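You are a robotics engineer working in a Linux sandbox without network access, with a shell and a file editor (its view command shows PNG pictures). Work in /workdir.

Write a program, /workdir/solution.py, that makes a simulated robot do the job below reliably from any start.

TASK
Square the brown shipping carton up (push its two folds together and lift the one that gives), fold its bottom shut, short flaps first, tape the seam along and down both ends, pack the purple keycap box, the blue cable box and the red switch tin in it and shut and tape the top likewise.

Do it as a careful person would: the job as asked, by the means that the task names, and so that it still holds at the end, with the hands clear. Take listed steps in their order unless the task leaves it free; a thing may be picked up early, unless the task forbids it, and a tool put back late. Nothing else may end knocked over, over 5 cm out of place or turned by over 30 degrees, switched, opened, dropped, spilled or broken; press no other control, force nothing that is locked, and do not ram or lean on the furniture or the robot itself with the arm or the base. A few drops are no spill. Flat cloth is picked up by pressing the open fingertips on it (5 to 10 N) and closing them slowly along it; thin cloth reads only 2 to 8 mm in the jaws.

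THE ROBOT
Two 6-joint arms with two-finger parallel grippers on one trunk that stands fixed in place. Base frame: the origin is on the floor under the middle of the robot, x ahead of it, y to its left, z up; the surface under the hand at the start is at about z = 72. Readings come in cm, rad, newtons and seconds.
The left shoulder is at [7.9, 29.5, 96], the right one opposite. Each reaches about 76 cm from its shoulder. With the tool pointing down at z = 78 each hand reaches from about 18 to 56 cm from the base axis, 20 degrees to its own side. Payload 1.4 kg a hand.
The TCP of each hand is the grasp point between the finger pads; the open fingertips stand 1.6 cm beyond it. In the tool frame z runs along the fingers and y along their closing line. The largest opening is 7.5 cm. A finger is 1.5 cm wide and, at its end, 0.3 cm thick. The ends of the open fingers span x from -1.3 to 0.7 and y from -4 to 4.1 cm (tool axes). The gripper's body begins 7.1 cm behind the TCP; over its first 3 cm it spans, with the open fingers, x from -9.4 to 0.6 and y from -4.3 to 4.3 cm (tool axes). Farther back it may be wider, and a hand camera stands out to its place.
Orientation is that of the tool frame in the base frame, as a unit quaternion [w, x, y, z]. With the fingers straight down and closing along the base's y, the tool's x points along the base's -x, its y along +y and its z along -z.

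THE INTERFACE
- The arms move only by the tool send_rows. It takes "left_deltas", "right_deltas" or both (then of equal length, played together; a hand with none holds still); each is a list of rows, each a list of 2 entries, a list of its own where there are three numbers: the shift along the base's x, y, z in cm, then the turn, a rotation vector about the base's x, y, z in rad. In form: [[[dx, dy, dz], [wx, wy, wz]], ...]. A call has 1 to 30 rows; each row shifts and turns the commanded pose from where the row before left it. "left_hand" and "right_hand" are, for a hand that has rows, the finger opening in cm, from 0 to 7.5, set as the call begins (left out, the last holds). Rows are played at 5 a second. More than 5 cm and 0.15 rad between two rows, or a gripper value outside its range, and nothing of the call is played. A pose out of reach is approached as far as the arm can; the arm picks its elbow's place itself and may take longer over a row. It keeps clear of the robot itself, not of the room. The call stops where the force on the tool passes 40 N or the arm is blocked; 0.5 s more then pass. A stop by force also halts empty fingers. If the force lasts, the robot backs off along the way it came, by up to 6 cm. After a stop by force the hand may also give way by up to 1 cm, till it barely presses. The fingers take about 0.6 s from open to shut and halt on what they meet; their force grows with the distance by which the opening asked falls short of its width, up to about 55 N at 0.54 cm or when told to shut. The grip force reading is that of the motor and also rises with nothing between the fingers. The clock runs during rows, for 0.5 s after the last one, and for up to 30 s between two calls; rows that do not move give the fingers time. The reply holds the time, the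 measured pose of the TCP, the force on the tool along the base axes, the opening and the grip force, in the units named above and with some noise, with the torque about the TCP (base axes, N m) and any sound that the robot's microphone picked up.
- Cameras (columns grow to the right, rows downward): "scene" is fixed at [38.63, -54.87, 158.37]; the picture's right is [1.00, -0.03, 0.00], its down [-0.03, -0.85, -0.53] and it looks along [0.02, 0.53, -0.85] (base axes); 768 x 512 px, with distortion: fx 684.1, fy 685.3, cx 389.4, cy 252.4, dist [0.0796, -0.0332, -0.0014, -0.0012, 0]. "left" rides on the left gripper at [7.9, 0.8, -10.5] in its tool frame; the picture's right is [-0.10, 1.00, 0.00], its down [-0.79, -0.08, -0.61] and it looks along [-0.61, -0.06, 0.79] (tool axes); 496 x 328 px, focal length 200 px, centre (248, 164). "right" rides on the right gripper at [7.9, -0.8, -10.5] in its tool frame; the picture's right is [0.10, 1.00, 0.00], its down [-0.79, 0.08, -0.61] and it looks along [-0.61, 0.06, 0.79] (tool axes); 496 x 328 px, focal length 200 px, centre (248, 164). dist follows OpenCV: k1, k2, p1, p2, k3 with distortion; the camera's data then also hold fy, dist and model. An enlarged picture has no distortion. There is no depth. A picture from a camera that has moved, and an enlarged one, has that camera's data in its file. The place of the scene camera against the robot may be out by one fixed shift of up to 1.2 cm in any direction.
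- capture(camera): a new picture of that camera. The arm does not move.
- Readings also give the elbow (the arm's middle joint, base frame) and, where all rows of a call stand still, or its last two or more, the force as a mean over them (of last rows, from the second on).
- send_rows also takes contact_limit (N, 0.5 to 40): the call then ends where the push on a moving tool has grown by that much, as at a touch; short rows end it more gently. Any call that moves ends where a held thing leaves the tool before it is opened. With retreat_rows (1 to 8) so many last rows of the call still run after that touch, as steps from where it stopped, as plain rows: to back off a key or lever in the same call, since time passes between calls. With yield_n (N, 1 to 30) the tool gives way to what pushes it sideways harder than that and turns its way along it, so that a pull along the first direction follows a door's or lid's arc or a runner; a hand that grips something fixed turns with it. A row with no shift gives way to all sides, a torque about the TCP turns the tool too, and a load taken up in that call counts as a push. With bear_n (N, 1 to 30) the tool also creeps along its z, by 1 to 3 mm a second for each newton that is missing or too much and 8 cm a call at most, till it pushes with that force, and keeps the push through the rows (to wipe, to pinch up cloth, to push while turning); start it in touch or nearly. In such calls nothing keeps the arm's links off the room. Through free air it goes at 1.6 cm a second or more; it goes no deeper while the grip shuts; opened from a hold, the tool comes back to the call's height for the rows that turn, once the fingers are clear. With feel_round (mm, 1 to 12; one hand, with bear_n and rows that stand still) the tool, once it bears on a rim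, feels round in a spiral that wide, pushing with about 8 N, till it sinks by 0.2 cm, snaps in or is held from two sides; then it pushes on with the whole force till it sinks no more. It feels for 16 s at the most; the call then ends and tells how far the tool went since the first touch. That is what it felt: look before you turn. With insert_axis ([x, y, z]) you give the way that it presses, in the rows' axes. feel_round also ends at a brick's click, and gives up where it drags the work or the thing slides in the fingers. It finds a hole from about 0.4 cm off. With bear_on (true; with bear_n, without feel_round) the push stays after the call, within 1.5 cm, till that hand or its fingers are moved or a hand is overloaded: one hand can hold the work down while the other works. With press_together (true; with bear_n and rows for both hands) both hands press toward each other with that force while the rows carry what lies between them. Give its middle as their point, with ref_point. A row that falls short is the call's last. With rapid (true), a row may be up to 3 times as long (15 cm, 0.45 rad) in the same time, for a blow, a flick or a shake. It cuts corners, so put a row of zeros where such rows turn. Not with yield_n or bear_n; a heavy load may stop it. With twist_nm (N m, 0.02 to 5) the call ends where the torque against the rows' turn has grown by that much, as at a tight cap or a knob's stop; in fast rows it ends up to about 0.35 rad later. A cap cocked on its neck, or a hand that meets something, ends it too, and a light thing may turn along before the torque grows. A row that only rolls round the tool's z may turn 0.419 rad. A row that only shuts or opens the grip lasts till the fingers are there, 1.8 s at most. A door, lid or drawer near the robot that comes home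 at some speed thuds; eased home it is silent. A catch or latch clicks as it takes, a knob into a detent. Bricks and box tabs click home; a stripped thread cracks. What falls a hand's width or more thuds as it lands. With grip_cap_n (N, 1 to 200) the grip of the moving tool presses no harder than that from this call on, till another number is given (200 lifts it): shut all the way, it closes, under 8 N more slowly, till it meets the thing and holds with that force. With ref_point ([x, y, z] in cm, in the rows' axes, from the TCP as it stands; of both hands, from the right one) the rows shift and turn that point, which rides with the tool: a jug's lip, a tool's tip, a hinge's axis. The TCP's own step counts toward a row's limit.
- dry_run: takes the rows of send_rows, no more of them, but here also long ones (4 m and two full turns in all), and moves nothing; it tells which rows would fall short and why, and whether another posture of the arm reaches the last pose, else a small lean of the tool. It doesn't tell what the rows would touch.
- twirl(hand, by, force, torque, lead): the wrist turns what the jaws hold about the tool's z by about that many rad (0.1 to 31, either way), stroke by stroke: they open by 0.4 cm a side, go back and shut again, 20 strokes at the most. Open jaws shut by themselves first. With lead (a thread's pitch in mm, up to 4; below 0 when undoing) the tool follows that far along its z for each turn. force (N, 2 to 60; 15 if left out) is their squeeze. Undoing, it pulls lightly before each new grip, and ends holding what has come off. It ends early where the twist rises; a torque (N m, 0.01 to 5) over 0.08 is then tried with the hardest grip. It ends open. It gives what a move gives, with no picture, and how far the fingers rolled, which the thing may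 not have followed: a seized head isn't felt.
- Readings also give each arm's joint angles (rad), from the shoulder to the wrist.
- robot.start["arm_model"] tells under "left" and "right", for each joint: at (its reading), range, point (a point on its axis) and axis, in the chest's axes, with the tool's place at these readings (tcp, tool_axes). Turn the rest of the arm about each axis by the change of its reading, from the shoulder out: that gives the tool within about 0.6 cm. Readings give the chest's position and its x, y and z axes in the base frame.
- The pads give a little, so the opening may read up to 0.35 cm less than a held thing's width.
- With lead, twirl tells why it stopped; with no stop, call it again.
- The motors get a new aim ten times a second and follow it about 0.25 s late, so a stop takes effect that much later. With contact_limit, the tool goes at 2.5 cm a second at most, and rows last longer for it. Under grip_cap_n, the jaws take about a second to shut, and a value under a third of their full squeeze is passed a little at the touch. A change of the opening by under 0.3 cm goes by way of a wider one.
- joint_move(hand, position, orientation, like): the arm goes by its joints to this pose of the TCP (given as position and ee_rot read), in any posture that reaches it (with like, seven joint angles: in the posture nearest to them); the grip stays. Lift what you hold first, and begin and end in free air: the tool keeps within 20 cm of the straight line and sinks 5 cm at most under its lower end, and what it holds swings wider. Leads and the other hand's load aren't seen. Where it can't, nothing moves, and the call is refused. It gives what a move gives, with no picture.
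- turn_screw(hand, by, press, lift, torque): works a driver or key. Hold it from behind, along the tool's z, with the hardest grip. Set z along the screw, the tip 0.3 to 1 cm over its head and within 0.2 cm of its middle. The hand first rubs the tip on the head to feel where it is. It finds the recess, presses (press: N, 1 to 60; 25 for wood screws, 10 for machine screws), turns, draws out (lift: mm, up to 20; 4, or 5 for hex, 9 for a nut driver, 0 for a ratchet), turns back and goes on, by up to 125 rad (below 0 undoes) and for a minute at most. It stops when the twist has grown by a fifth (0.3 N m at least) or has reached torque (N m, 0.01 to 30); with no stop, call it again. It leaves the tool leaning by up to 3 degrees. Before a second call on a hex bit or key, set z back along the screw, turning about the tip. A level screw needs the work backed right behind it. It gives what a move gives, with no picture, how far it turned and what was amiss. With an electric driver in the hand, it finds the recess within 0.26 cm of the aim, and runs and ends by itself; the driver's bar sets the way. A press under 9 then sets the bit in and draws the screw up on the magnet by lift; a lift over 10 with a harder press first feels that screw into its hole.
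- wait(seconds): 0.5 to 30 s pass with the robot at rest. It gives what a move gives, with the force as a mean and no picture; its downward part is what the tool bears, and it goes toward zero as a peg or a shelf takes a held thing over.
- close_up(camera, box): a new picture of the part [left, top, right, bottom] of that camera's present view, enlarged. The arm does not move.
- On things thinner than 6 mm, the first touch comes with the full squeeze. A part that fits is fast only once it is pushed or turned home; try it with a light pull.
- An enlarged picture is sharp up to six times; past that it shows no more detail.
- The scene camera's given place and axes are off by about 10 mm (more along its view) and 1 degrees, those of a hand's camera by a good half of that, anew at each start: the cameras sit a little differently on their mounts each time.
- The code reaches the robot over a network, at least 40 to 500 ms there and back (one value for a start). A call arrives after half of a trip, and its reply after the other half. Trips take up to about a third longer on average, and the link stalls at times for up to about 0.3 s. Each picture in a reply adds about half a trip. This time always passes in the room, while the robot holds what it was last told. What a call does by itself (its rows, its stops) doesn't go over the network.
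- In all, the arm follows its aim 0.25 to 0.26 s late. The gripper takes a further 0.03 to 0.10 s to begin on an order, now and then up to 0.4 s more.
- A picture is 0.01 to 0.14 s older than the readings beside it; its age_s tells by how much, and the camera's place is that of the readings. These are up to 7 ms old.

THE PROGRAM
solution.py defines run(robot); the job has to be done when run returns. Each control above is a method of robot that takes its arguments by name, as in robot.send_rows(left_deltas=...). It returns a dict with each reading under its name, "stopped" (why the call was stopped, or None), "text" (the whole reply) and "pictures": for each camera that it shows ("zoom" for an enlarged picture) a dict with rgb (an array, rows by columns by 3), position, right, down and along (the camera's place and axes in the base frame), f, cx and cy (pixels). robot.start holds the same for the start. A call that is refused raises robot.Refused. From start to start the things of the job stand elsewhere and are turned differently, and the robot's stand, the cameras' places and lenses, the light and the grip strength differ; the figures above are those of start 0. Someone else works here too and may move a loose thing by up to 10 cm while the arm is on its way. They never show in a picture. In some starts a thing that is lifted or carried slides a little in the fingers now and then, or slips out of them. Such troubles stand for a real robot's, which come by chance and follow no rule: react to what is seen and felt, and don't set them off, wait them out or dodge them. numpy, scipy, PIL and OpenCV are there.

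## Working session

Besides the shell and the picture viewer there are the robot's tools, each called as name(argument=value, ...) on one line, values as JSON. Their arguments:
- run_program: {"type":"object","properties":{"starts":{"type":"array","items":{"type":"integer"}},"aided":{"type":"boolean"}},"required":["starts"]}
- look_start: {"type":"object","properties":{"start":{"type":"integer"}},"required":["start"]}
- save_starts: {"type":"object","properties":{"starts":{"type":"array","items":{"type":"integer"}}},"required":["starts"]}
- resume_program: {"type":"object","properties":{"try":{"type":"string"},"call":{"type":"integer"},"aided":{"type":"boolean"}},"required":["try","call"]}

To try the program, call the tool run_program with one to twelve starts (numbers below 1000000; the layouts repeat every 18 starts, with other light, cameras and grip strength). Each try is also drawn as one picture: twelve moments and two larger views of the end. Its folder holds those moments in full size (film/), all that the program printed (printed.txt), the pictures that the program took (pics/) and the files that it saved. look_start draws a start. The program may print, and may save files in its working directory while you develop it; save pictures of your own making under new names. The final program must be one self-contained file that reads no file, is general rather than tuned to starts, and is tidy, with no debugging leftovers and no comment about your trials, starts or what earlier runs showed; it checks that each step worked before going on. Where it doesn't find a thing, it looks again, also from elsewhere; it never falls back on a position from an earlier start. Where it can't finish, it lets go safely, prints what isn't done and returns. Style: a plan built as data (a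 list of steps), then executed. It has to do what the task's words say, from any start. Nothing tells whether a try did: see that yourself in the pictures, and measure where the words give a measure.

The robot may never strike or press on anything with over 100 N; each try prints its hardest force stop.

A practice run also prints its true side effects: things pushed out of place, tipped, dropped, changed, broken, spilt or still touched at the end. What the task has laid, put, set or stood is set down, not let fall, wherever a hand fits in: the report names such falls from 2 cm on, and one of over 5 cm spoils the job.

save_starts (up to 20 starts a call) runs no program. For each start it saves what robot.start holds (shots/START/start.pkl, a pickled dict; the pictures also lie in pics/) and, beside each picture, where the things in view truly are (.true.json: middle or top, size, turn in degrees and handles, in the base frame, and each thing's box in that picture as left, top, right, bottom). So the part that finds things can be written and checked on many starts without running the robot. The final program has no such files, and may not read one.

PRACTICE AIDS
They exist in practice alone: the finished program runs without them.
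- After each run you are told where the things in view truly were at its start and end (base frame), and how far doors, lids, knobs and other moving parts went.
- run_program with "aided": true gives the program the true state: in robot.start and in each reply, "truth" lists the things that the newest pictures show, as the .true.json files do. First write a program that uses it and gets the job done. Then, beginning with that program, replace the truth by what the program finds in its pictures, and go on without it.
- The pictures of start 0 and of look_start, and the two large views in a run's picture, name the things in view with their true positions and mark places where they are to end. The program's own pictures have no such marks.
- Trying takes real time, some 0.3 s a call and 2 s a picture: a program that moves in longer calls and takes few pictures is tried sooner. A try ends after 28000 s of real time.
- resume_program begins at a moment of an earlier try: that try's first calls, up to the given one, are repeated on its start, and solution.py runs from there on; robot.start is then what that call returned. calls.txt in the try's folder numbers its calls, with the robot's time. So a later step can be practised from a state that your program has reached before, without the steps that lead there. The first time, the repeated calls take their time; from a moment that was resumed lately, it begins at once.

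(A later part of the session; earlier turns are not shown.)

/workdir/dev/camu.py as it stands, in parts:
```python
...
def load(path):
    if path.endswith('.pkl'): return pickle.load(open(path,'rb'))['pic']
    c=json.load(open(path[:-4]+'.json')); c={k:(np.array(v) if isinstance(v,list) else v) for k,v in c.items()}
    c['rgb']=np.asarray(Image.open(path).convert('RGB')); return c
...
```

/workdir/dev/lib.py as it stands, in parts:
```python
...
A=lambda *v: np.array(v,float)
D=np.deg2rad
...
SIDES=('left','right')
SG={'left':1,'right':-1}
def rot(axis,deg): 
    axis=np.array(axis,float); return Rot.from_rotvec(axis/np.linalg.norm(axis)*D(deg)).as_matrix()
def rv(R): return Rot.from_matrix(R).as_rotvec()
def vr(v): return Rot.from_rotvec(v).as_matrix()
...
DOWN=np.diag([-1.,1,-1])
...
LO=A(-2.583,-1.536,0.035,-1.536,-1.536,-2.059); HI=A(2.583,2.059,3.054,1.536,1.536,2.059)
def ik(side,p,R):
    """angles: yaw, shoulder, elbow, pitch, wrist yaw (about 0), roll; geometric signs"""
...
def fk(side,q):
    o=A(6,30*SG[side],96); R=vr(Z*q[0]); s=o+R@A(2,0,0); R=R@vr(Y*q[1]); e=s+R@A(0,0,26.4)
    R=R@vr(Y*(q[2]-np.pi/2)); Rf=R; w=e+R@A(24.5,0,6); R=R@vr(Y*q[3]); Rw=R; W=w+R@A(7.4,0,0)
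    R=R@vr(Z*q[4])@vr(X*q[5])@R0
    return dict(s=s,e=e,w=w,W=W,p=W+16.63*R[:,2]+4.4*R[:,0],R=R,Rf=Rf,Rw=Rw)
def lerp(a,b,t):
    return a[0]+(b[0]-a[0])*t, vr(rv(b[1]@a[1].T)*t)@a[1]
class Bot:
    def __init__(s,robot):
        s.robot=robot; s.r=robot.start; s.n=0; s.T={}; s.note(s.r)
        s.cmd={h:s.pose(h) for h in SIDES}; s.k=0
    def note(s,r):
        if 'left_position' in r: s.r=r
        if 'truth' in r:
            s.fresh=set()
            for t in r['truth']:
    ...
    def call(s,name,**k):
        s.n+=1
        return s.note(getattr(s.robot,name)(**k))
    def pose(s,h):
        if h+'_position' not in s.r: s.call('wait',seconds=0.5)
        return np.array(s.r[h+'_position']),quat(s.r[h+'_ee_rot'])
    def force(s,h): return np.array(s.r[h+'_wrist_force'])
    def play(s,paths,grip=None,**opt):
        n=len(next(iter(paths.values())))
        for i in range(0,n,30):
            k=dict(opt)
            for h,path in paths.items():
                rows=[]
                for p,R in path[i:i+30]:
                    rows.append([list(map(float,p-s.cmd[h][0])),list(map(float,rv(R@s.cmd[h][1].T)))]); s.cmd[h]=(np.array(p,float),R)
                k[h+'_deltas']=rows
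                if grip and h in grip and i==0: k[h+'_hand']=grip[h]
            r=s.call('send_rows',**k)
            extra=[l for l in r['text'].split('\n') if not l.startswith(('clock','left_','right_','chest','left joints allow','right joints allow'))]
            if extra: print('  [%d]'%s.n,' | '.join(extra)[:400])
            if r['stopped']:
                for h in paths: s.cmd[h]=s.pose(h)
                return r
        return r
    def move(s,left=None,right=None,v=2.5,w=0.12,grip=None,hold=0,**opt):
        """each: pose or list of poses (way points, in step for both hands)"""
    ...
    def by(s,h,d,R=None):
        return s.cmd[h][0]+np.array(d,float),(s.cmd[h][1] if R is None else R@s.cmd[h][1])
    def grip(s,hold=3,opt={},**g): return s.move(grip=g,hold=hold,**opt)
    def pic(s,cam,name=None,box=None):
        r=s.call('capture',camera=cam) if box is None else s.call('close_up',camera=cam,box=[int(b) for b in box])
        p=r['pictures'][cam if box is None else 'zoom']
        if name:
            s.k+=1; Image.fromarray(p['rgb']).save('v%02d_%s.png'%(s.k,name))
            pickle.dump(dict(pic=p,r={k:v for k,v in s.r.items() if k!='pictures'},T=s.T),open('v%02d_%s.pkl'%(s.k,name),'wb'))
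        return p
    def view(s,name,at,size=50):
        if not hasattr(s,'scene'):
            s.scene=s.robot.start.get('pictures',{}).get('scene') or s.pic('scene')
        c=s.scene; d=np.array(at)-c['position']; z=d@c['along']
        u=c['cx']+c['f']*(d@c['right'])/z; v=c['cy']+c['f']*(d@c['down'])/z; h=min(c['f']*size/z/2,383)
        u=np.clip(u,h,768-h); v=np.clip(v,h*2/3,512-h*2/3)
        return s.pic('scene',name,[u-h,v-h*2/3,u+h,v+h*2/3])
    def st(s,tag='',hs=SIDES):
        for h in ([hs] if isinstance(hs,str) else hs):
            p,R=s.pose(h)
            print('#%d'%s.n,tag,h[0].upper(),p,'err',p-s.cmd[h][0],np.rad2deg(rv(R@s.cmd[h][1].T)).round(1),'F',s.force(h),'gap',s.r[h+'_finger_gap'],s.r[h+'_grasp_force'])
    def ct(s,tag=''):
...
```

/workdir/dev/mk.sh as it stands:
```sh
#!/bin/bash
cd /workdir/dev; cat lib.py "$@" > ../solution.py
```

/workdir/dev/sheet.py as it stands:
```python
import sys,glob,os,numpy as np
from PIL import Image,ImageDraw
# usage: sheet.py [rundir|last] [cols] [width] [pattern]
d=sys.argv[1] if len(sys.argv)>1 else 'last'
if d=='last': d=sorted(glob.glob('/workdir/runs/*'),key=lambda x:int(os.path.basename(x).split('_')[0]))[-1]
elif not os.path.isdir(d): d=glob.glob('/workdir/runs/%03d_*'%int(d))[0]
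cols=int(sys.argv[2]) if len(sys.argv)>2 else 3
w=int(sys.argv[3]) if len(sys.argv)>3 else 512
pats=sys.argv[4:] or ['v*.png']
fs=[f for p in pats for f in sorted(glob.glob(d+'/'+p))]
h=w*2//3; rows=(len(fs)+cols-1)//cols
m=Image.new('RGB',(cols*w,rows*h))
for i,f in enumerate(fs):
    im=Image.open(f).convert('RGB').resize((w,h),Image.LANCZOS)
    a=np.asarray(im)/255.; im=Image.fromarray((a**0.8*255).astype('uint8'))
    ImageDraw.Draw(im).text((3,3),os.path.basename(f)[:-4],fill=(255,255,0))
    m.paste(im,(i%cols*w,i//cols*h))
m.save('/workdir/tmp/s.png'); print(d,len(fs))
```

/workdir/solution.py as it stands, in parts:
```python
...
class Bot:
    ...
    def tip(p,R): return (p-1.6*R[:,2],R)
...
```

run_program(starts=[1], aided=true)

```text
start 1: the program ran to its end; ended at 25 s after 18 calls; force stops 0; side effects: oc work board is still touched; order carton is still touched; picture: runs/005_start1/film.png
truly, at the start (base frame, cm): brown shipping carton middle [32.3, -9.1, 73.1], turned -92.0 degrees; purple keycap box middle [34.6, 15.6, 74.4], turned 166.0 degrees; brown shipping carton inside top [28.1, -8.9, 80.7], turned -92.0 degrees; blue cable box middle [49.7, 6.5, 74.7], turned -175.0 degrees; red switch tin middle [48.9, 23.9, 74.7], turned 150.0 degrees; brown shipping carton back wall middle [31.7, -24.1, 74.0], turned to 178.0 degrees (shut 90.0, open 0.0); packing board middle [37.0, -15.3, 72.4], turned -92.0 degrees; brown shipping carton back top flap middle [40.4, -24.4, 74.0], turned to 0.0 degrees (shut 90.0, open 0.0); brown shipping carton right wall middle [31.6, -27.1, 73.3], turned to 2.0 degrees (shut 90.0, open 0.0); brown shipping carton front top flap middle [40.9, -9.4, 73.1], turned to 0.0 degrees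 (shut 90.0, open 0.0); brown shipping carton left wall middle [32.4, -6.1, 73.7], turned to 2.0 degrees (shut 90.0, open 0.0); brown shipping carton back bottom flap middle [23.1, -23.7, 74.0], turned to 0.0 degrees (shut 90.0, open 0.0); brown shipping carton left top flap middle [40.6, -6.4, 73.7], turned to 0.0 degrees (shut 90.0, open 0.0); brown shipping carton right bottom flap middle [23.4, -26.8, 73.3], turned to -0.0 degrees (shut 90.0, open 0.0); brown shipping carton front bottom flap middle [23.7, -8.8, 73.1], turned to 0.0 degrees (shut 90.0, open 0.0); brown shipping carton left bottom flap middle [24.2, -5.8, 73.7], turned to 0.0 degrees (shut 90.0, open 0.0)
truly, at the end (base frame, cm): brown shipping carton middle [32.6, -8.6, 73.3], turned -93.0 degrees; purple keycap box middle [34.6, 15.6, 74.4], turned 166.0 degrees; brown shipping carton inside top [28.4, -8.6, 81.0], turned -93.0 degrees; blue cable box middle [49.7, 6.5, 74.7], turned -175.0 degrees; red switch tin middle [48.9, 23.9, 74.7], turned 150.0 degrees; brown shipping carton left wall middle [32.8, -5.6, 74.0], turned to 2.0 degrees (shut 90.0, open 0.0); brown shipping carton right wall middle [31.7, -26.6, 73.2], turned to 2.0 degrees (shut 90.0, open 0.0); brown shipping carton back wall middle [31.9, -23.6, 73.9], turned to 178.0 degrees (shut 90.0, open 0.0); brown shipping carton left top flap middle [41.0, -6.1, 74.0], turned to 0.0 degrees (shut 90.0, open 0.0); brown shipping carton right bottom flap middle [23.5, -26.2, 73.2], turned to 0.0 degrees (shut 90.0, open 0.0); brown shipping carton left bottom flap middle [24.5, -5.2, 74.0], turned to 0.0 degrees (shut 90.0, open 0.0); brown shipping carton right top flap middle [40.0, -27.0, 73.2], turned to 0.0 degrees (shut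 90.0, open 0.0); brown shipping carton back bottom flap middle [23.3, -23.2, 73.9], turned to 0.0 degrees (shut 90.0, open 0.0); red tape gun middle [34.5, -44.0, 75.8], turned 3.0 degrees; brown shipping carton front top flap middle [41.2, -9.1, 73.3], turned to 0.1 degrees (shut 90.0, open 0.0); brown shipping carton back top flap middle [40.5, -24.1, 73.9], turned to 0.0 degrees (shut 90.0, open 0.0)
truly, parts that move: brown shipping carton back wall turns from 90 (shut) to 0 (open) degrees: 178 at the start, 178 to 178 on the way, 178 at the end; brown shipping carton back top flap turns from 90 (shut) to 0 (open) degrees: 0 at the start, 0 to 0 on the way, 0 at the end; brown shipping carton right wall turns from 90 (shut) to 0 (open) degrees: 2 at the start, 2 to 2 on the way, 2 at the end; brown shipping carton front top flap turns from 90 (shut) to 0 (open) degrees: 0 at the start, 0 to 0.1 on the way, 0.1 at the end; brown shipping carton left wall turns from 90 (shut) to 0 (open) degrees: 2 at the start, 2 to 2 on the way, 2 at the end; brown shipping carton back bottom flap turns from 90 (shut) to 0 (open) degrees: 0 at the start, 0 to 0 on the way, 0 at the end; brown shipping carton left top flap turns from 90 (shut) to 0 (open) degrees: 0 at the start, 0 to 0 on the way, 0 at the end; brown shipping carton right bottom flap turns from 90 (shut) to 0 (open) degrees: -0 at the start, -0 to -0 on the way, 0 at the end
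] err [ 0.26 -0.43  1.98] [-1.3 -0.2 -0.6] F [-1.5  1.5  5.3] gap 0.0 42.9
#4 down R [ 32.   -26.78  75.48] err [0.33 0.31 1.38] [ 0.3 -0.3  0.1] F [-2.4  0.8 11.5] gap 0.0 43.5
#5 drag L [34.21 -2.32 75.57] err [-0.44 -3.14  1.47] [-5.9  1.  -0.2] F [ 0.9 -6.4  4.3] gap 0.0 42.9
#5 drag R [ 32.06 -25.79  75.78] err [-1.79 -3.63  1.68] [-7.9  3.6  2.2] F [-3.5 -8.  13.9] gap 0.0 43.1
#5  c [32.6, -8.9, 73.1] yaw -93.0 tilt 0 | walls 2 2 178 | b:LRFB 0 0 0 0 | t:LRFB 0 - 0 0
#9 side L [33.99  4.86 74.85] err [ 0.39 -0.13  0.64] [ 0.5 -0.6  0.4] F [-0.4 -0.5  1.2] gap 0.0 43.3
#9 side R [ 30.25 -35.35  75.98] err [-0.51  0.76  1.63] [ 2.   1.2 -0.5] F [-2.8  2.5 10. ] gap 0.0 42.9
#11 push L [33.35  3.44 74.62] err [-0.11  0.45  0.41] [ 0.3 -0.2  0. ] F [-1.7  2.9  2.1] gap 0.0 43.3
#11 push R [ 30.28 -34.52  75.68] err [-0.59  0.09  1.23] [ 1.6  1.5 -0.6] F [-2.4 -3.   8.6] gap 0.0 43.2
#11  c [32.7, -8.4, 73.1] yaw -94.0 tilt 0 | walls 2 2 178 | b:LRFB 0 0 0 0 | t:LRFB 0 - 0 0
#12 push L [33.33  2.85 74.66] err [-0.09  0.56  0.45] [ 0.2 -0.1 -0.1] F [-1.3  4.2  3.7] gap 0.0 43.1
#12 push R [ 30.67 -33.89  75.22] err [-0.25  0.02  0.77] [0.7 0.7 0.3] F [-1.  -0.7  4.8] gap 0.0 42.7
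#12  c [32.6, -8.3, 73.2] yaw -93.0 tilt 1 | walls 2 2 178 | b:LRFB 0 0 0 0 | t:LRFB 0 - 0 0
#13 push L [33.33  2.74 74.66] err [-0.04  1.15  0.45] [1.  0.3 0.4] F [-2.1  6.9  4.9] gap 0.0 43.0
#13 push R [ 30.73 -33.79  75.02] err [-0.23 -0.57  0.57] [-0.7  0.8  0.7] F [-0.9 -4.4  6.1] gap 0.0 43.5
#13  c [32.6, -8.2, 73.3] yaw -93.0 tilt 1 | walls 2 2 178 | b:LRFB 0 0 0 0 | t:LRFB 0 - 0 0
#15 lift L [33.32  2.69 74.66] err [-0.05  1.1   0.45] [1.1 0.4 0.4] F [-2.2  5.9  4.3] gap 0.0 43.3
#15 lift R [ 30.84 -33.78  75.25] err [-0.12 -0.48 -0.53] [-0.8  0.5  0.5] F [ 2.5 -2.5 -0.7] gap 0.0 43.5
#15  c [32.6, -8.3, 73.3] yaw -93.0 tilt 1 | walls 2 2 178 | b:LRFB 0 0 0 0 | t:LRFB 0 0 0 0?
#16 lift L [33.31  2.48 74.67] err [-0.06  0.89  0.46] [1.  0.3 0.4] F [-2.7  4.6  3.9] gap 0.0 43.4
#16 lift R [ 31.   -33.08  77.68] err [-0.   -0.41 -0.46] [-0.8  0.3  0.3] F [ 1.1 -1.6 -1.7] gap 0.0 43.6
#16  c [32.6, -8.5, 73.3] yaw -93.0 tilt 1 | walls 2 2 178 | b:LRFB 0 0 0? 0 | t:LRFB 0 0 0 0
#17 lift L [33.29  2.36 74.65] err [-0.08  0.77  0.44] [0.9 0.3 0.3] F [-1.7  3.7  3.7] gap 0.0 43.4
#17 lift R [ 30.92 -31.32  80.72] err [-0.2  -0.33 -0.66] [-0.8  0.8  0.3] F [ 0.9 -0.5 -1.1] gap 0.0 43.2
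#17  c [32.6, -8.6, 73.3] yaw -93.0 tilt 1 | walls 2 2 178 | b:LRFB 0 0 0? 0 | t:LRFB 0 0 0 0
```

```bash
cd /workdir/dev && python3 sheet.py last 2 640
```

```text
/workdir/runs/005_start1 4
```

View /workdir/tmp/s.png

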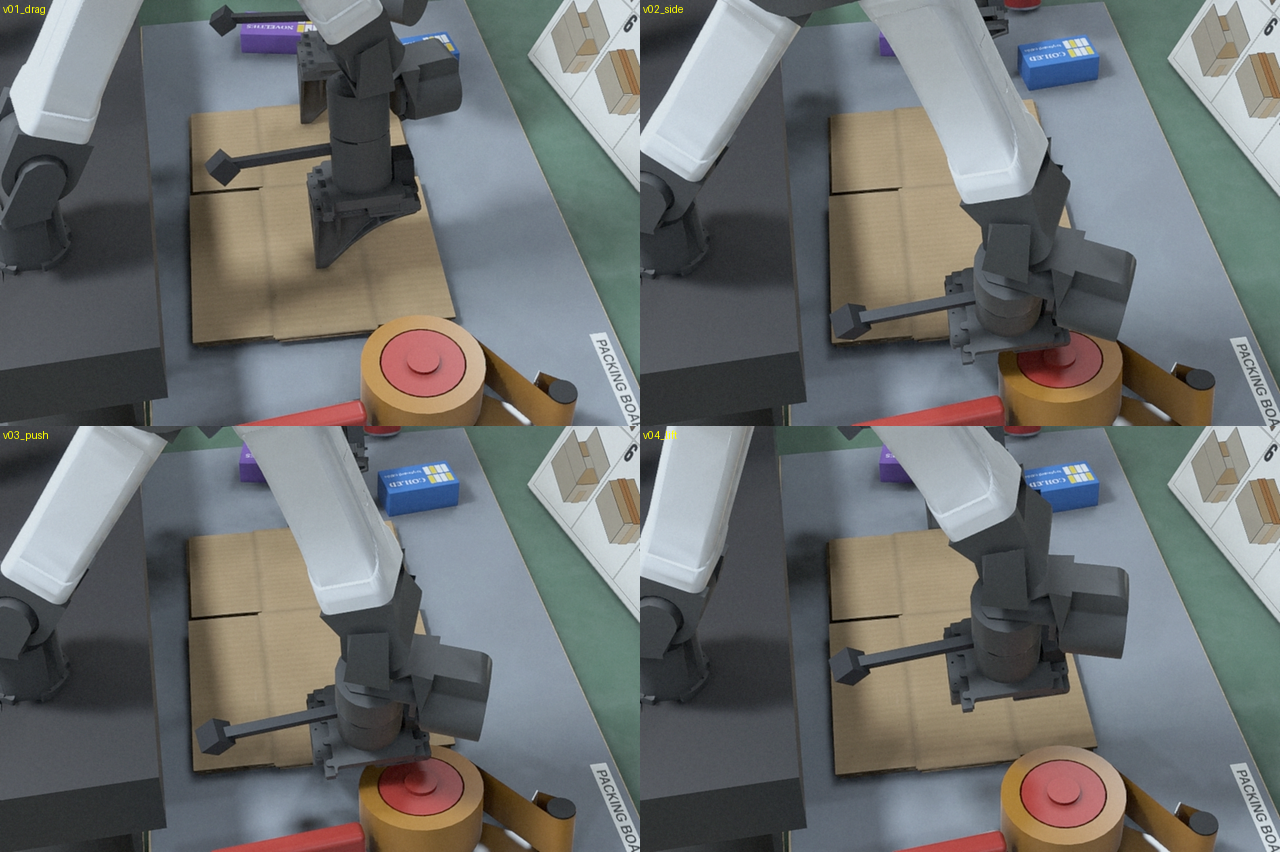

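```bash
cd /workdir/dev && cat >> lib.py <<'E'
def jac(side,q,p=None):
    f=fk(side,q); p=f['p'] if p is None else p
    y=vr(Z*q[0])@Y
    ax=[Z,y,y,y,f['Rw']@Z,f['R'][:,2]]; pt=[A(6,30*SG[side],96),f['s'],f['e'],f['w'],f['W'],f['W']]
    return np.array([np.r_[np.cross(a,(p-o)/100),a] for a,o in zip(ax,pt)]).T
def jst(b,h,tag=''):
    p,R=b.pose(h); q=ik(h,p,R)[0]; qc=ik(h,*b.cmd[h])[0]
    tau=-jac(h,q).T@np.r_[b.force(h),b.r[h+'_ft_torque']]
    print('#%d'%b.n,tag,h[0],'e',p-b.cmd[h][0],'dq(mrad)',((qc-q)*1000).round(0),'tau',tau,'F',b.force(h))
E
cat > e3.py <<'E'
def run(robot):
    b=Bot(robot); h='right'
    b.move(left=(A(30,35,100),DOWN),right=(A(35,-25,85),DOWN),grip=dict(right=0)); jst(b,h,'mv')
    for i in range(2): b.call('wait',seconds=1); jst(b,h,'wait')
    for i in range(2): b.move(right=b.cmd[h]); jst(b,h,'zero')
    b.move(right=b.cmd[h],hold=8); jst(b,h,'zero8')
    for d in [[0,8,0],[0,-8,0],[8,0,0],[-8,0,0],[0,0,5],[0,0,-5]]:
        b.move(right=b.by(h,d),v=1); jst(b,h,str(d))
        b.move(right=b.cmd[h],hold=3); jst(b,h,'zero')
    for a in [20,-20]:
        b.move(right=b.by(h,[0,0,0],rot(Z,a)),w=.05); jst(b,h,str(a))
    for z in [78,77,76,75,74,73,72]:
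        b.move(right=(A(35,-25,z),DOWN),v=.5); jst(b,h,'z%d'%z)
    for i in range(3): b.move(right=b.cmd[h],hold=4); jst(b,h,'zero')
    b.call('wait',seconds=5); jst(b,h,'wait')
    for d in [[0,1,0],[0,1,0],[0,1,0],[0,-3,0],[1,0,0],[1,0,0],[-4,0,0],[2,0,0],[0,0,2],[0,0,4]]:
        b.move(right=b.by(h,d),v=.5); jst(b,h,str(d))
    r=b.move(right=b.by(h,[0,0,-6]),v=.4,contact_limit=3); print(r['text'][-300:]); b.st('touch',h)
    b.move(right=b.by(h,[0,0,4])); jst(b,h,'up')
    b.move(right=b.by(h,[0,0,0]),hold=3); jst(b,h,'zero')
    r=b.move(right=b.by(h,[0,0,0]),hold=15,bear_n=5); jst(b,h,'bear')
    b.move(right=b.by(h,[0,0,0]),hold=3); jst(b,h,'zero')
    b.move(right=b.by(h,[0,0,4])); jst(b,h,'up')
E
./mk.sh e3.py
```

```text
(no output)
```

run_program(starts=[1])

```text
start 1: the program ran to its end; ended at 78 s after 47 calls; force stops 0; side effects: none; picture: runs/006_start1/film.png
truly, at the start (base frame, cm): brown shipping carton middle [32.3, -9.1, 73.1], turned -92.0 degrees; purple keycap box middle [34.6, 15.6, 74.4], turned 166.0 degrees; brown shipping carton inside top [28.1, -8.9, 80.7], turned -92.0 degrees; blue cable box middle [49.7, 6.5, 74.7], turned -175.0 degrees; red switch tin middle [48.9, 23.9, 74.7], turned 150.0 degrees; brown shipping carton back wall middle [31.7, -24.1, 74.0], turned to 178.0 degrees (shut 90.0, open 0.0); packing board middle [37.0, -15.3, 72.4], turned -92.0 degrees; brown shipping carton back top flap middle [40.4, -24.4, 74.0], turned to 0.0 degrees (shut 90.0, open 0.0); brown shipping carton right wall middle [31.6, -27.1, 73.3], turned to 2.0 degrees (shut 90.0, open 0.0); brown shipping carton front top flap middle [40.9, -9.4, 73.1], turned to 0.0 degrees (shut 90.0, open 0.0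); brown shipping carton left wall middle [32.4, -6.1, 73.7], turned to 2.0 degrees (shut 90.0, open 0.0); brown shipping carton back bottom flap middle [23.1, -23.7, 74.0], turned to 0.0 degrees (shut 90.0, open 0.0); brown shipping carton left top flap middle [40.6, -6.4, 73.7], turned to 0.0 degrees (shut 90.0, open 0.0); brown shipping carton right bottom flap middle [23.4, -26.8, 73.3], turned to -0.0 degrees (shut 90.0, open 0.0); brown shipping carton front bottom flap middle [23.7, -8.8, 73.1], turned to 0.0 degrees (shut 90.0, open 0.0); brown shipping carton left bottom flap middle [24.2, -5.8, 73.7], turned to 0.0 degrees (shut 90.0, open 0.0)
truly, at the end (base frame, cm): brown shipping carton middle [32.4, -9.1, 73.1], turned -93.0 degrees; purple keycap box middle [34.7, 15.6, 74.4], turned 166.0 degrees; brown shipping carton inside top [28.2, -8.9, 80.7], turned -93.0 degrees; blue cable box middle [49.7, 6.5, 74.7], turned -175.0 degrees; red switch tin middle [48.9, 23.9, 74.7], turned 150.0 degrees; brown shipping carton back wall middle [31.7, -24.0, 74.0], turned to 178.0 degrees (shut 90.0, open 0.0); brown shipping carton right wall middle [31.6, -27.1, 73.3], turned to 2.0 degrees (shut 90.0, open 0.0); brown shipping carton back top flap middle [40.4, -24.4, 74.0], turned to 0.0 degrees (shut 90.0, open 0.0); packing board middle [37.0, -15.3, 72.4], turned -92.0 degrees; brown shipping carton back bottom flap middle [23.1, -23.7, 74.0], turned to 0.0 degrees (shut 90.0, open 0.0); brown shipping carton right bottom flap middle [23.4, -26.7, 73.3], turned to 0.0 degrees (shut 90.0, open 0.0); brown shipping carton front top flap middle [41.0, -9.4, 73.1], turned to 0.0 degrees (shut 90.0, open 0.0); red tape gun middle [34.5, -44.0, 75.8],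 turned 3.0 degrees; brown shipping carton left wall middle [32.5, -6.0, 73.7], turned to 2.0 degrees (shut 90.0, open 0.0); brown shipping carton left top flap middle [40.8, -6.4, 73.7], turned to 0.0 degrees (shut 90.0, open 0.0); brown shipping carton front bottom flap middle [23.8, -8.7, 73.1], turned to -0.0 degrees (shut 90.0, open 0.0)
truly, parts that move: brown shipping carton back wall turns from 90 (shut) to 0 (open) degrees: 178 at the start, 178 to 178 on the way, 178 at the end; brown shipping carton back top flap turns from 90 (shut) to 0 (open) degrees: 0 at the start, 0 to 0 on the way, 0 at the end; brown shipping carton right wall turns from 90 (shut) to 0 (open) degrees: 2 at the start, 2 to 2 on the way, 2 at the end; brown shipping carton front top flap turns from 90 (shut) to 0 (open) degrees: 0 at the start, 0 to 0 on the way, 0 at the end; brown shipping carton left wall turns from 90 (shut) to 0 (open) degrees: 2 at the start, 2 to 2 on the way, 2 at the end; brown shipping carton back bottom flap turns from 90 (shut) to 0 (open) degrees: 0 at the start, 0 to 0 on the way, 0 at the end; brown shipping carton left top flap turns from 90 (shut) to 0 (open) degrees: 0 at the start, 0 to 0 on the way, 0 at the end; brown shipping carton right bottom flap turns from 90 (shut) to 0 (open) degrees: -0 at the start, -0 to -0 on the way, 0 at the end
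q(mrad) [  21.   95.   26. -128.   46.   41.] tau [ 0.99  6.69  1.85 -2.05  0.6   0.3 ] F [-3.3 -4.2 26.5]
#34 [0, 1, 0] r e [ 0.45 -2.41  3.51] dq(mrad) [  28.   94.   25. -133.   85.   49.] tau [ 1.5   7.01  2.24 -1.94  1.01  0.38] F [-2.  -5.6 27.1]
#35 [0, -3, 0] r e [0.54 0.17 3.51] dq(mrad) [  -4.   84.   47. -139.    1.    2.] tau [ 0.24  7.23  3.23 -1.27  0.01  0.1 ] F [-0.2 -1.  26.1]
#36 [1, 0, 0] r e [-0.41  0.2   3.54] dq(mrad) [  -6.   93.   21. -140.   -6.    2.] tau [-0.32  6.27  1.49 -2.22 -0.35 -0.04] F [-4.3  0.4 25.3]
#37 [1, 0, 0] r e [-1.28  0.19  3.57] dq(mrad) [  -7.   89.   15. -162.   -8.   -1.] tau [-0.13  5.84  0.96 -2.49 -0.15  0.07] F [-4.9 -0.6 24.1]
#38 [-4, 0, 0] r e [2.22 0.27 3.41] dq(mrad) [  7.  89.  57. -95. -10.  14.] tau [ 0.62  7.85  3.74 -0.97  0.1   0.12] F [-0.2 -2.3 28.6]
#39 [2, 0, 0] r e [0.49 0.22 3.51] dq(mrad) [  -1.   97.   27. -116.   -9.    5.] tau [ 0.1   6.81  1.96 -1.97 -0.12  0.02] F [-3.9 -1.  26.9]
#40 [0, 0, 2] r e [0.49 0.22 1.52] dq(mrad) [ -1.  36.  24. -52.  -9.   5.] tau [-0.31  4.16  2.61 -0.04 -0.29 -0.04] F [ 1.7  1.3 13.3]
#41 [0, 0, 4] r e [-0.25  0.11 -0.7 ] dq(mrad) [ -0. -24.  -1.  10. -10.   6.] tau [ 0.16 -0.55 -0.17  0.23  0.08  0.02] F [ 0.3 -0.5 -2.4]
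  [42] stopped in row 11 (right hand): the force on the tool changed by as much as was asked; the commanded pose now lies on the row's line, as far along as the tool got
about the tool's z of: [1.92, -2.269]
chest position: [-0.01, -0.0, 96.0]
chest axes: [[1.0, 0.0, 0.0], [0.0, 1.0, 0.0], [0.0, 0.0, 1.0]]
stopped in row 11 (right hand): the force on the tool changed by as much as was asked; the commanded pose now lies on the row's line, as far along as the tool got
#42 touch R [ 35.47 -24.78  75.53] err [0. 0. 0.] [0. 0. 0.] F [-0.2  0.   2.5] gap 0.0 43.1
#43 up r e [-0.11 -0.02 -0.95] dq(mrad) [  0. -23. -11.  31.  -1.   0.] tau [ 0.13 -0.32 -0.31 -0.06  0.07  0.02] F [-0.4 -0.5 -0.9]
#44 zero r e [-0.54 -0.1  -0.78] dq(mrad) [  1. -19. -13.  12.  -1.   1.] tau [-0.21 -0.51 -0.22  0.16 -0.11 -0.02] F [ 0.   0.7 -2.1]
#45 bear r e [ 0.58  0.07 -4.01] dq(mrad) [   0. -110.  -22.  147.    0.    2.] tau [ 0.06  1.45  0.43 -0.44 -0.03  0.03] F [-0.7 -0.4  5.8]
#46 zero r e [ 0.58  0.07 -4.02] dq(mrad) [   0. -111.  -22.  147.    0.    2.] tau [ 0.2   1.76  0.56 -0.49  0.08  0.03] F [-0.7 -0.8  6.9]
#47 up r e [-0.17 -0.07 -6.02] dq(mrad) [   2. -136.  -83.  215.   -1.    2.] tau [-0.3  -0.    0.14  0.15 -0.2  -0.06] F [ 0.2  1.1 -0.4]
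```

```bash
cd /workdir; head -c 4200 runs/006*/printed.txt
```

```text
#1 mv r e [0.06 0.39 0.78] dq(mrad) [ -7.  16.  14. -22.  -7. -13.] tau [-0.05  0.33 -0.03 -0.3  -0.06 -0.  ] F [-0.9  0.   1.6]
#2 wait r e [0.26 0.38 0.71] dq(mrad) [ -6.  15.  13. -13.  -8.  -8.] tau [-0.18  0.57  0.43 -0.1  -0.19 -0.09] F [0.1 0.8 2.2]
#3 wait r e [0.25 0.37 0.7 ] dq(mrad) [ -6.  15.  12. -12.  -8.  -8.] tau [0.34 0.42 0.63 0.24 0.14 0.  ] F [ 1.4 -0.8  1.1]
#4 zero r e [0.24 0.36 0.69] dq(mrad) [ -5.  16.  11. -11.  -8.  -7.] tau [-0.15  0.52  0.57  0.09 -0.1  -0.05] F [0.7 0.7 1.7]
#5 zero r e [0.23 0.36 0.68] dq(mrad) [ -5.  16.  11. -11.  -8.  -7.] tau [-0.22  0.23  0.26  0.03 -0.16 -0.07] F [0.3 0.9 0.8]
#6 zero8 r e [0.21 0.35 0.66] dq(mrad) [ -5.  14.  11. -12.  -8.  -9.] tau [-0.22  0.11  0.09 -0.04 -0.17 -0.05] F [0.  0.8 0.5]
#7 [0, 8, 0] r e [-0.17 -0.2   0.17] dq(mrad) [  7.  19. -20.  11. -11.  19.] tau [-0.04 -0.57 -1.43 -0.85 -0.02  0.07] F [-3.6 -1.5 -0.7]
#8 zero r e [-0.21 -0.15  0.19] dq(mrad) [  7.  19. -19.   9. -12.  13.] tau [ 0.24 -0.64 -1.6  -1.    0.16  0.13] F [-3.6 -2.5 -0.6]
#9 [0, -8, 0] r e [-0.07  0.38 -0.36] dq(mrad) [ -6. -26.  17. -13.  -8. -16.] tau [-0.07  0.34  1.52  1.08 -0.14 -0.09] F [ 4.5  1.2 -0.5]
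#10 zero r e [-0.07  0.27 -0.38] dq(mrad) [ -3. -24.  13. -10.  -9.  -5.] tau [-0.24  0.14  1.25  1.01 -0.17 -0.09] F [ 3.9  1.6 -1.1]
#11 [8, 0, 0] r e [-0.08  0.38  0.29] dq(mrad) [ -7.  23. -23.  19.  -6.  -9.] tau [-0.   -0.48 -1.4  -0.99 -0.04 -0.03] F [-4.4 -0.5 -0.2]
#12 zero r e [-0.25  0.35  0.32] dq(mrad) [ -6.  22. -22.  10.  -7.  -8.] tau [-0.04 -0.62 -1.58 -1.07 -0.02 -0.01] F [-4.8 -0.5 -0.5]
#13 [-8, 0, 0] r e [-0.07 -0.18 -0.23] dq(mrad) [  8. -23.  18. -20.  -8.  12.] tau [0.34 0.75 1.65 0.89 0.18 0.07] F [ 4.3 -0.6  1.2]
#14 zero r e [ 0.   -0.16 -0.25] dq(mrad) [  9. -22.  16. -15.  -9.  13.] tau [0.29 0.36 1.51 1.07 0.11 0.  ] F [ 4.6 -0.2 -0.4]
#15 [0, 0, 5] r e [-0.14 -0.14 -1.  ] dq(mrad) [  8. -23. -14.  19.  -9.  10.] tau [-0.03 -0.54 -0.22  0.29 -0.01  0.05] F [ 0.5  0.  -2.3]
#16 zero r e [-0.41 -0.17 -0.86] dq(mrad) [  7. -21. -14.   6.  -8.   9.] tau [-0.01 -0.63 -0.6  -0.    0.03  0.01] F [-0.6 -0.1 -2.3]
#17 [0, 0, -5] r e [ 0.18 -0.05  0.81] dq(mrad) [  5.  14.  17. -24.  -7.   9.] tau [ 0.07  0.18  0.06 -0.13 -0.    0.06] F [-0.1 -0.4  0.9]
#18 zero r e [0.43 0.02 0.72] dq(mrad) [  4.  13.  17. -12.  -8.   8.] tau [0.21 0.76 0.7  0.03 0.07 0.07] F [ 0.8 -0.7  2.6]
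#19 20 r e [0.37 0.17 0.59] dq(mrad) [  4.   9.  17. -11.  -8. -23.] tau [ 0.1   0.35  0.06 -0.21 -0.03 -0.04] F [-0.6 -0.3  1.5]
#20 -20 r e [0.29 0.25 0.52] dq(mrad) [-7.  9. 13. -9. -6. 21.] tau [-0.11  0.6   0.66  0.13 -0.09  0.02] F [0.9 0.4 1.9]
#21 z78 r e [0.38 0.21 0.82] dq(mrad) [ -3.  22.   9. -15.  -6.  10.] tau [-0.1   0.29  0.18 -0.08 -0.16  0.  ] F [0.1 0.3 1.2]
#22 z77 r e [0.4  0.22 0.84] dq(mrad) [ -4.  22.  11. -18.  -6.  10.] tau [-0.39  0.42  0.44  0.11 -0.21 -0.03] F [0.5 1.3 1.1]
#23 z76 r e [0.48 0.23 0.8 ] dq(mrad) [ -3.  21.  11. -15.  -6.   9.] tau [-0.33  0.42  0.03 -0.27 -0.21 -0.01] F [-0.6  0.9  2.1]
#24 z75 r e [0.45 0.18 0.72] dq(mrad) [ -2.  19.  10. -14.  -6.  10.] tau [-0.17  0.42  0.13 -0.16 -0.11  0.02] F [-0.2  0.4  1.8]
#25 z74 r e [0.42 0.18 1.53] dq(mrad) [ -2.  43.  14. -43.  -6.   8.] tau [ 0.03  2.13  1.02 -0.32 -0.03  0.04] F [ 0.1 -0.2  7.7]
#26 z73 r e [0.42 0.18 2.51] dq(mrad) [ -2.  72.  16. -75.  -6.  10.] tau [ 0.21  4.36  1.3  -1.27 -0.04  0.04] F [-2.2 -1.1 17.4]
#27 z72 r e [0.43 0.18 3.5 ] dq(mrad) [  -1.  100.   22. -112.   -7.    9.] tau [ 0.51  6.55  1.79 -1.99  0.07  0.09] F [-3.8 -2.4 26.2]
#28 zero r e [0.44 0.18 3.5 ] dq(mrad) [  -1.   99.   22. -113.   -7.    9.] tau [-0.13  6.73  2.13 -1.78 -0.2   0.04] F [-3.4 -0.3 26.2]
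#29 zero r e [0.44 0.18 3.5 ] dq(mrad) [  -1.   99.   22. -113.   -7.    9.] tau [-0.17  6.64  1.79 -2.03 -0.23  0.04] F [-4.3 -0.3 26.6]
#30 zero r e [0.45 0.18 3.5 ] dq(mrad) [  -1.   99.   23. -113.   -7.    9.] tau [-0.31  6.77  2.04 -1.88 -0.33 -0.  ] F [-3.8  0.3 26.6]
#31 wait r e [0.47 0.19 3.5 ] dq(mrad) [  -1.   99.   24. -113.   -7.    9.] tau [ 0.05  6.43  1.81 -1.91 -0.13  0.02] F [-3.8 -0.8 25.6]
#32 [0, 1, 0] r e [ 0.47 -0.6   3.51] dq(mrad) [  14.   97.   25. -119.    7.   30.
```

```bash
cd /workdir/dev && python3 - <<'E'
s=open('lib.py').read()
a=s.index("    def play(s"); b=s.index("    def pic(s")
new='''    def aim(s,h,pose,F):
        """commanded pose that puts the tool at pose while it pushes with wrench F"""
        q,m=ik(h,*pose)
        if m<-0.01 and s.warned!=s.n: s.warned=s.n; print('  !IK',h,pose[0],q,round(m,2))
        q=np.clip(q,LO,HI)
        s.slip[h]=np.clip(s.slip[h]+(q-s.q[h])/0.004,-1,1); s.q[h]=q; s.want[h]=pose; s.F[h]=F
        W=np.array(F,float)
        if s.load[h] is not None:
            w,c=s.load[h]; W=W+np.r_[Z*w,np.cross(pose[1]@c/100,Z*w)]
        f=fk(h,np.clip(q+s.slip[h]*s.band[h]+s.bias[h]+jac(h,q).T@W/KP,LO+.003,HI-.003))
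        return f['p'],f['R']
    def play(s,paths,grip=None,**opt):
        rows={h:[] for h in paths}; cur=dict(s.cmd); ends=[]
        for i in range(len(next(iter(paths.values())))):
            n=max(max(np.linalg.norm(paths[h][i][0]-cur[h][0])/4.8,np.linalg.norm(rv(paths[h][i][1]@cur[h][1].T))/0.145) for h in paths)
            n=int(n)+1
            for j in range(n):
                for h in paths: rows[h].append([list(map(float,(paths[h][i][0]-cur[h][0])/n)),list(map(float,rv(paths[h][i][1]@cur[h][1].T)/n))])
            for h in paths: cur[h]=paths[h][i]
        for i in range(0,len(next(iter(rows.values()))),30):
            k=dict(opt)
            for h in paths:
                k[h+'_deltas']=rows[h][i:i+30]
                if grip and h in grip and i==0: k[h+'_hand']=grip[h]
            r=s.call('send_rows',**k)
            extra=[l for l in r['text'].split('\\n') if not l.startswith(('clock','left_','right_','chest','left joints allow','right joints allow'))]
            if extra: print('  [%d]'%s.n,' | '.join(extra)[:400])
            if r['stopped']:
                for h in paths: s.sync(h)
                return r
        s.cmd=cur
        return r
    def sync(s,h):
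        s.cmd[h]=s.want[h]=s.pose(h); s.q[h]=ik(h,*s.cmd[h])[0]; s.slip[h]=np.zeros(6); s.bias[h]=np.zeros(6); s.F[h]=np.zeros(6)
    def move(s,left=None,right=None,v=3,w=0.11,grip=None,hold=1,**opt):
        """each: (p,R[,F]) or a list of them (way points, in step for both hands)"""
        g={h:(x if isinstance(x,list) else [x]) for h,x in zip(SIDES,(left,right)) if x is not None}
        for h in (grip or {}): g.setdefault(h,[(*s.want[h],s.F[h])])
        paths={h:[] for h in g}
        for i in range(max(len(x) for x in g.values())):
            nx={h:x[min(i,len(x)-1)] for h,x in g.items()}
            nx={h:(np.array(x[0],float),x[1],np.r_[x[2],np.zeros(6)][:6] if len(x)>2 else np.zeros(6)) for h,x in nx.items()}
            n=max(max(np.linalg.norm(nx[h][0]-s.want[h][0])/v,np.linalg.norm(rv(nx[h][1]@s.want[h][1].T))/w,np.linalg.norm(nx[h][2]-s.F[h])/2.5) for h in g)
            n=max(1,int(np.ceil(n-1e-6)))
            for h in g:
                a=s.want[h]; F=s.F[h]
                paths[h]+=[s.aim(h,lerp(a,nx[h],(j+1)/n),F+(nx[h][2]-F)*(j+1)/n) for j in range(n)]
        for h in g: paths[h]+=[paths[h][-1]]*hold
        return s.play(paths,grip,**opt)
    def settle(s,*hs,n=2,tol=0.15):
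        for i in range(n):
            todo=[h for h in hs if np.linalg.norm(s.pose(h)[0]-s.want[h][0])>tol or np.linalg.norm(rv(s.pose(h)[1]@s.want[h][1].T))>0.012]
            if not todo: return
            for h in todo:
                e=s.q[h]-ik(h,*s.pose(h))[0]; big=np.abs(e)>A(2,2,2,4,4,4)/1000
                s.slip[h]=np.where(big,np.sign(e),s.slip[h]); s.bias[h]=s.bias[h]+np.where(big,e,0)*0.8
            s.play({h:[s.aim(h,s.want[h],s.F[h])]*2 for h in todo})
    def by(s,h,d,R=None,F=None):
        return s.want[h][0]+np.array(d,float),(s.want[h][1] if R is None else R@s.want[h][1]),(np.zeros(6) if F is None else F)
    def grip(s,hold=4,opt={},**g): return s.move(grip=g,hold=hold,**opt)
    def save(s,tag):
        pickle.dump({k:getattr(s,k) for k in s.KEYS},open('state_%s.pkl'%tag,'wb')); print('SAVED',tag,'at call',s.n)
    def restore(s,blob):
        import base64
        T=s.T; s.__dict__.update(pickle.loads(base64.b64decode(blob))); s.T.update(T); s.call('wait',seconds=0.5)
'''
s=s[:a]+new+s[b:]
s=s.replace("""        s.cmd={h:s.pose(h) for h in SIDES}; s.k=0
""","""        s.cmd={};s.want={};s.q={};s.slip={};s.bias={};s.F={};s.k=0;s.warned=-1;s.mem={}
        s.load={h:None for h in SIDES}; s.band={h:A(7,21,17,13,9,11)/1000 for h in SIDES}
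        s.scene=None
        if 'left_position' in s.r:
            for h in SIDES: s.sync(h)
        if 'scene' in s.r.get('pictures',{}): s.scene={k:v for k,v in s.r['pictures']['scene'].items() if k!='rgb'}
        if 'BLOB' in globals(): s.restore(BLOB)
    KEYS='cmd want q slip bias F load band n T scene mem'.split()
""")
s=s.replace("""        if not hasattr(s,'scene'):
            s.scene=s.robot.start.get('pictures',{}).get('scene') or s.pic('scene')
""","")
s=s.replace("p-s.cmd[h][0],np.rad2deg(rv(R@s.cmd[h][1].T)).round(1)","p-s.want[h][0],np.rad2deg(rv(R@s.want[h][1].T)).round(0)")
s=s.replace("class Bot:","KP=A(80,80,80,10,10,10)\ndef tip(p,R,F=(0,0,0)):\n    return (p-1.6*R[:,2],R,np.r_[F,np.cross(R[:,2]*0.016,F)])\nclass Bot:")
open('lib.py','w').write(s)
E
cat > mk.sh <<'E'
#!/bin/bash
# mk.sh [-r RUNNO TAG] files...
cd /workdir/dev
if [ "$1" == "-r" ]; then f=$(ls /workdir/runs/$(printf %03d $2)_*/state_$3.pkl); shift 3; (cat lib.py; echo "BLOB='$(base64 -w0 $f)'"; cat "$@") > ../solution.py
else cat lib.py "$@" > ../solution.py; fi
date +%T
E
cat > e4.py <<'E'
def run(robot):
    b=Bot(robot)
    c=b.T['c']; o=A(*c['centre'][:2],72.9); Rz=rot(Z,c['yaw']); ex,ey=Rz[:,0],Rz[:,1]
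    base=rot(Z,c['yaw']+90)@DOWN
    RL=rot(ey,-20)@base; RR=rot(ey,5)@base
    L=o-ex*10.5; Rr=o+ex*25.6
    b.move(right=tip(Rr+ex*1.5+Z*6,RR),left=tip(L-ex*7+Z*6,RL),grip=dict(left=0,right=0)); b.st('mv'); b.settle('left','right'); b.st('settled')
    b.move(right=tip(Rr+ex*1.5+Z*0.2,RR),v=1); b.st('down','right')
    b.move(right=tip(Rr-ex*5+Z*0.2,RR),v=1); b.st('shove','right'); b.ct()
    c=b.T['c']; o=A(*c['centre'][:2],72.9); Rz=rot(Z,c['yaw']); ex,ey=Rz[:,0],Rz[:,1]
    L=o-ex*10.5; Rr=o+ex*25.6
    RR=rot(ey,35)@base
    b.move(left=[tip(L-ex*1.5+Z*3,RL),tip(L-ex*1.5+Z*0.2,RL)],right=tip(Rr+ex*1+Z*.2,RR),v=1); b.st('side')
    b.move(left=tip(L+Z*0.2,RL),right=tip(Rr+Z*.2,RR),v=.5); b.st('touch'); b.ct()
    for f in [4,8,12]:
        b.move(left=tip(L+Z*0.2,RL,ex*f),right=tip(Rr-ex*.3+Z*.2,RR,-ex*f),v=.5); b.st('push'); b.ct()
    for th,f in [(5,12),(10,10),(20,6),(35,3),(60,2),(90,1)]:
        p=o+ex*10.5+14.7*(ex*np.cos(D(th))+Z*np.sin(D(th)))-Z*.4
        b.move(left=tip(L+Z*0.2,RL,ex*f),right=tip(p,RR,-ex*f),v=.7); b.st('lift'); b.ct()
        if th in(10,35,90): b.view('lift',o+ex*7,70)
    b.save('a')
    b.move(right=b.by('right',ex*6+Z*6),v=1); b.ct('rel'); b.call('wait',seconds=5); b.ct('5s'); b.view('rel',o+ex*7,70)
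E
./mk.sh e4.py
```

```text
00:30:25
```

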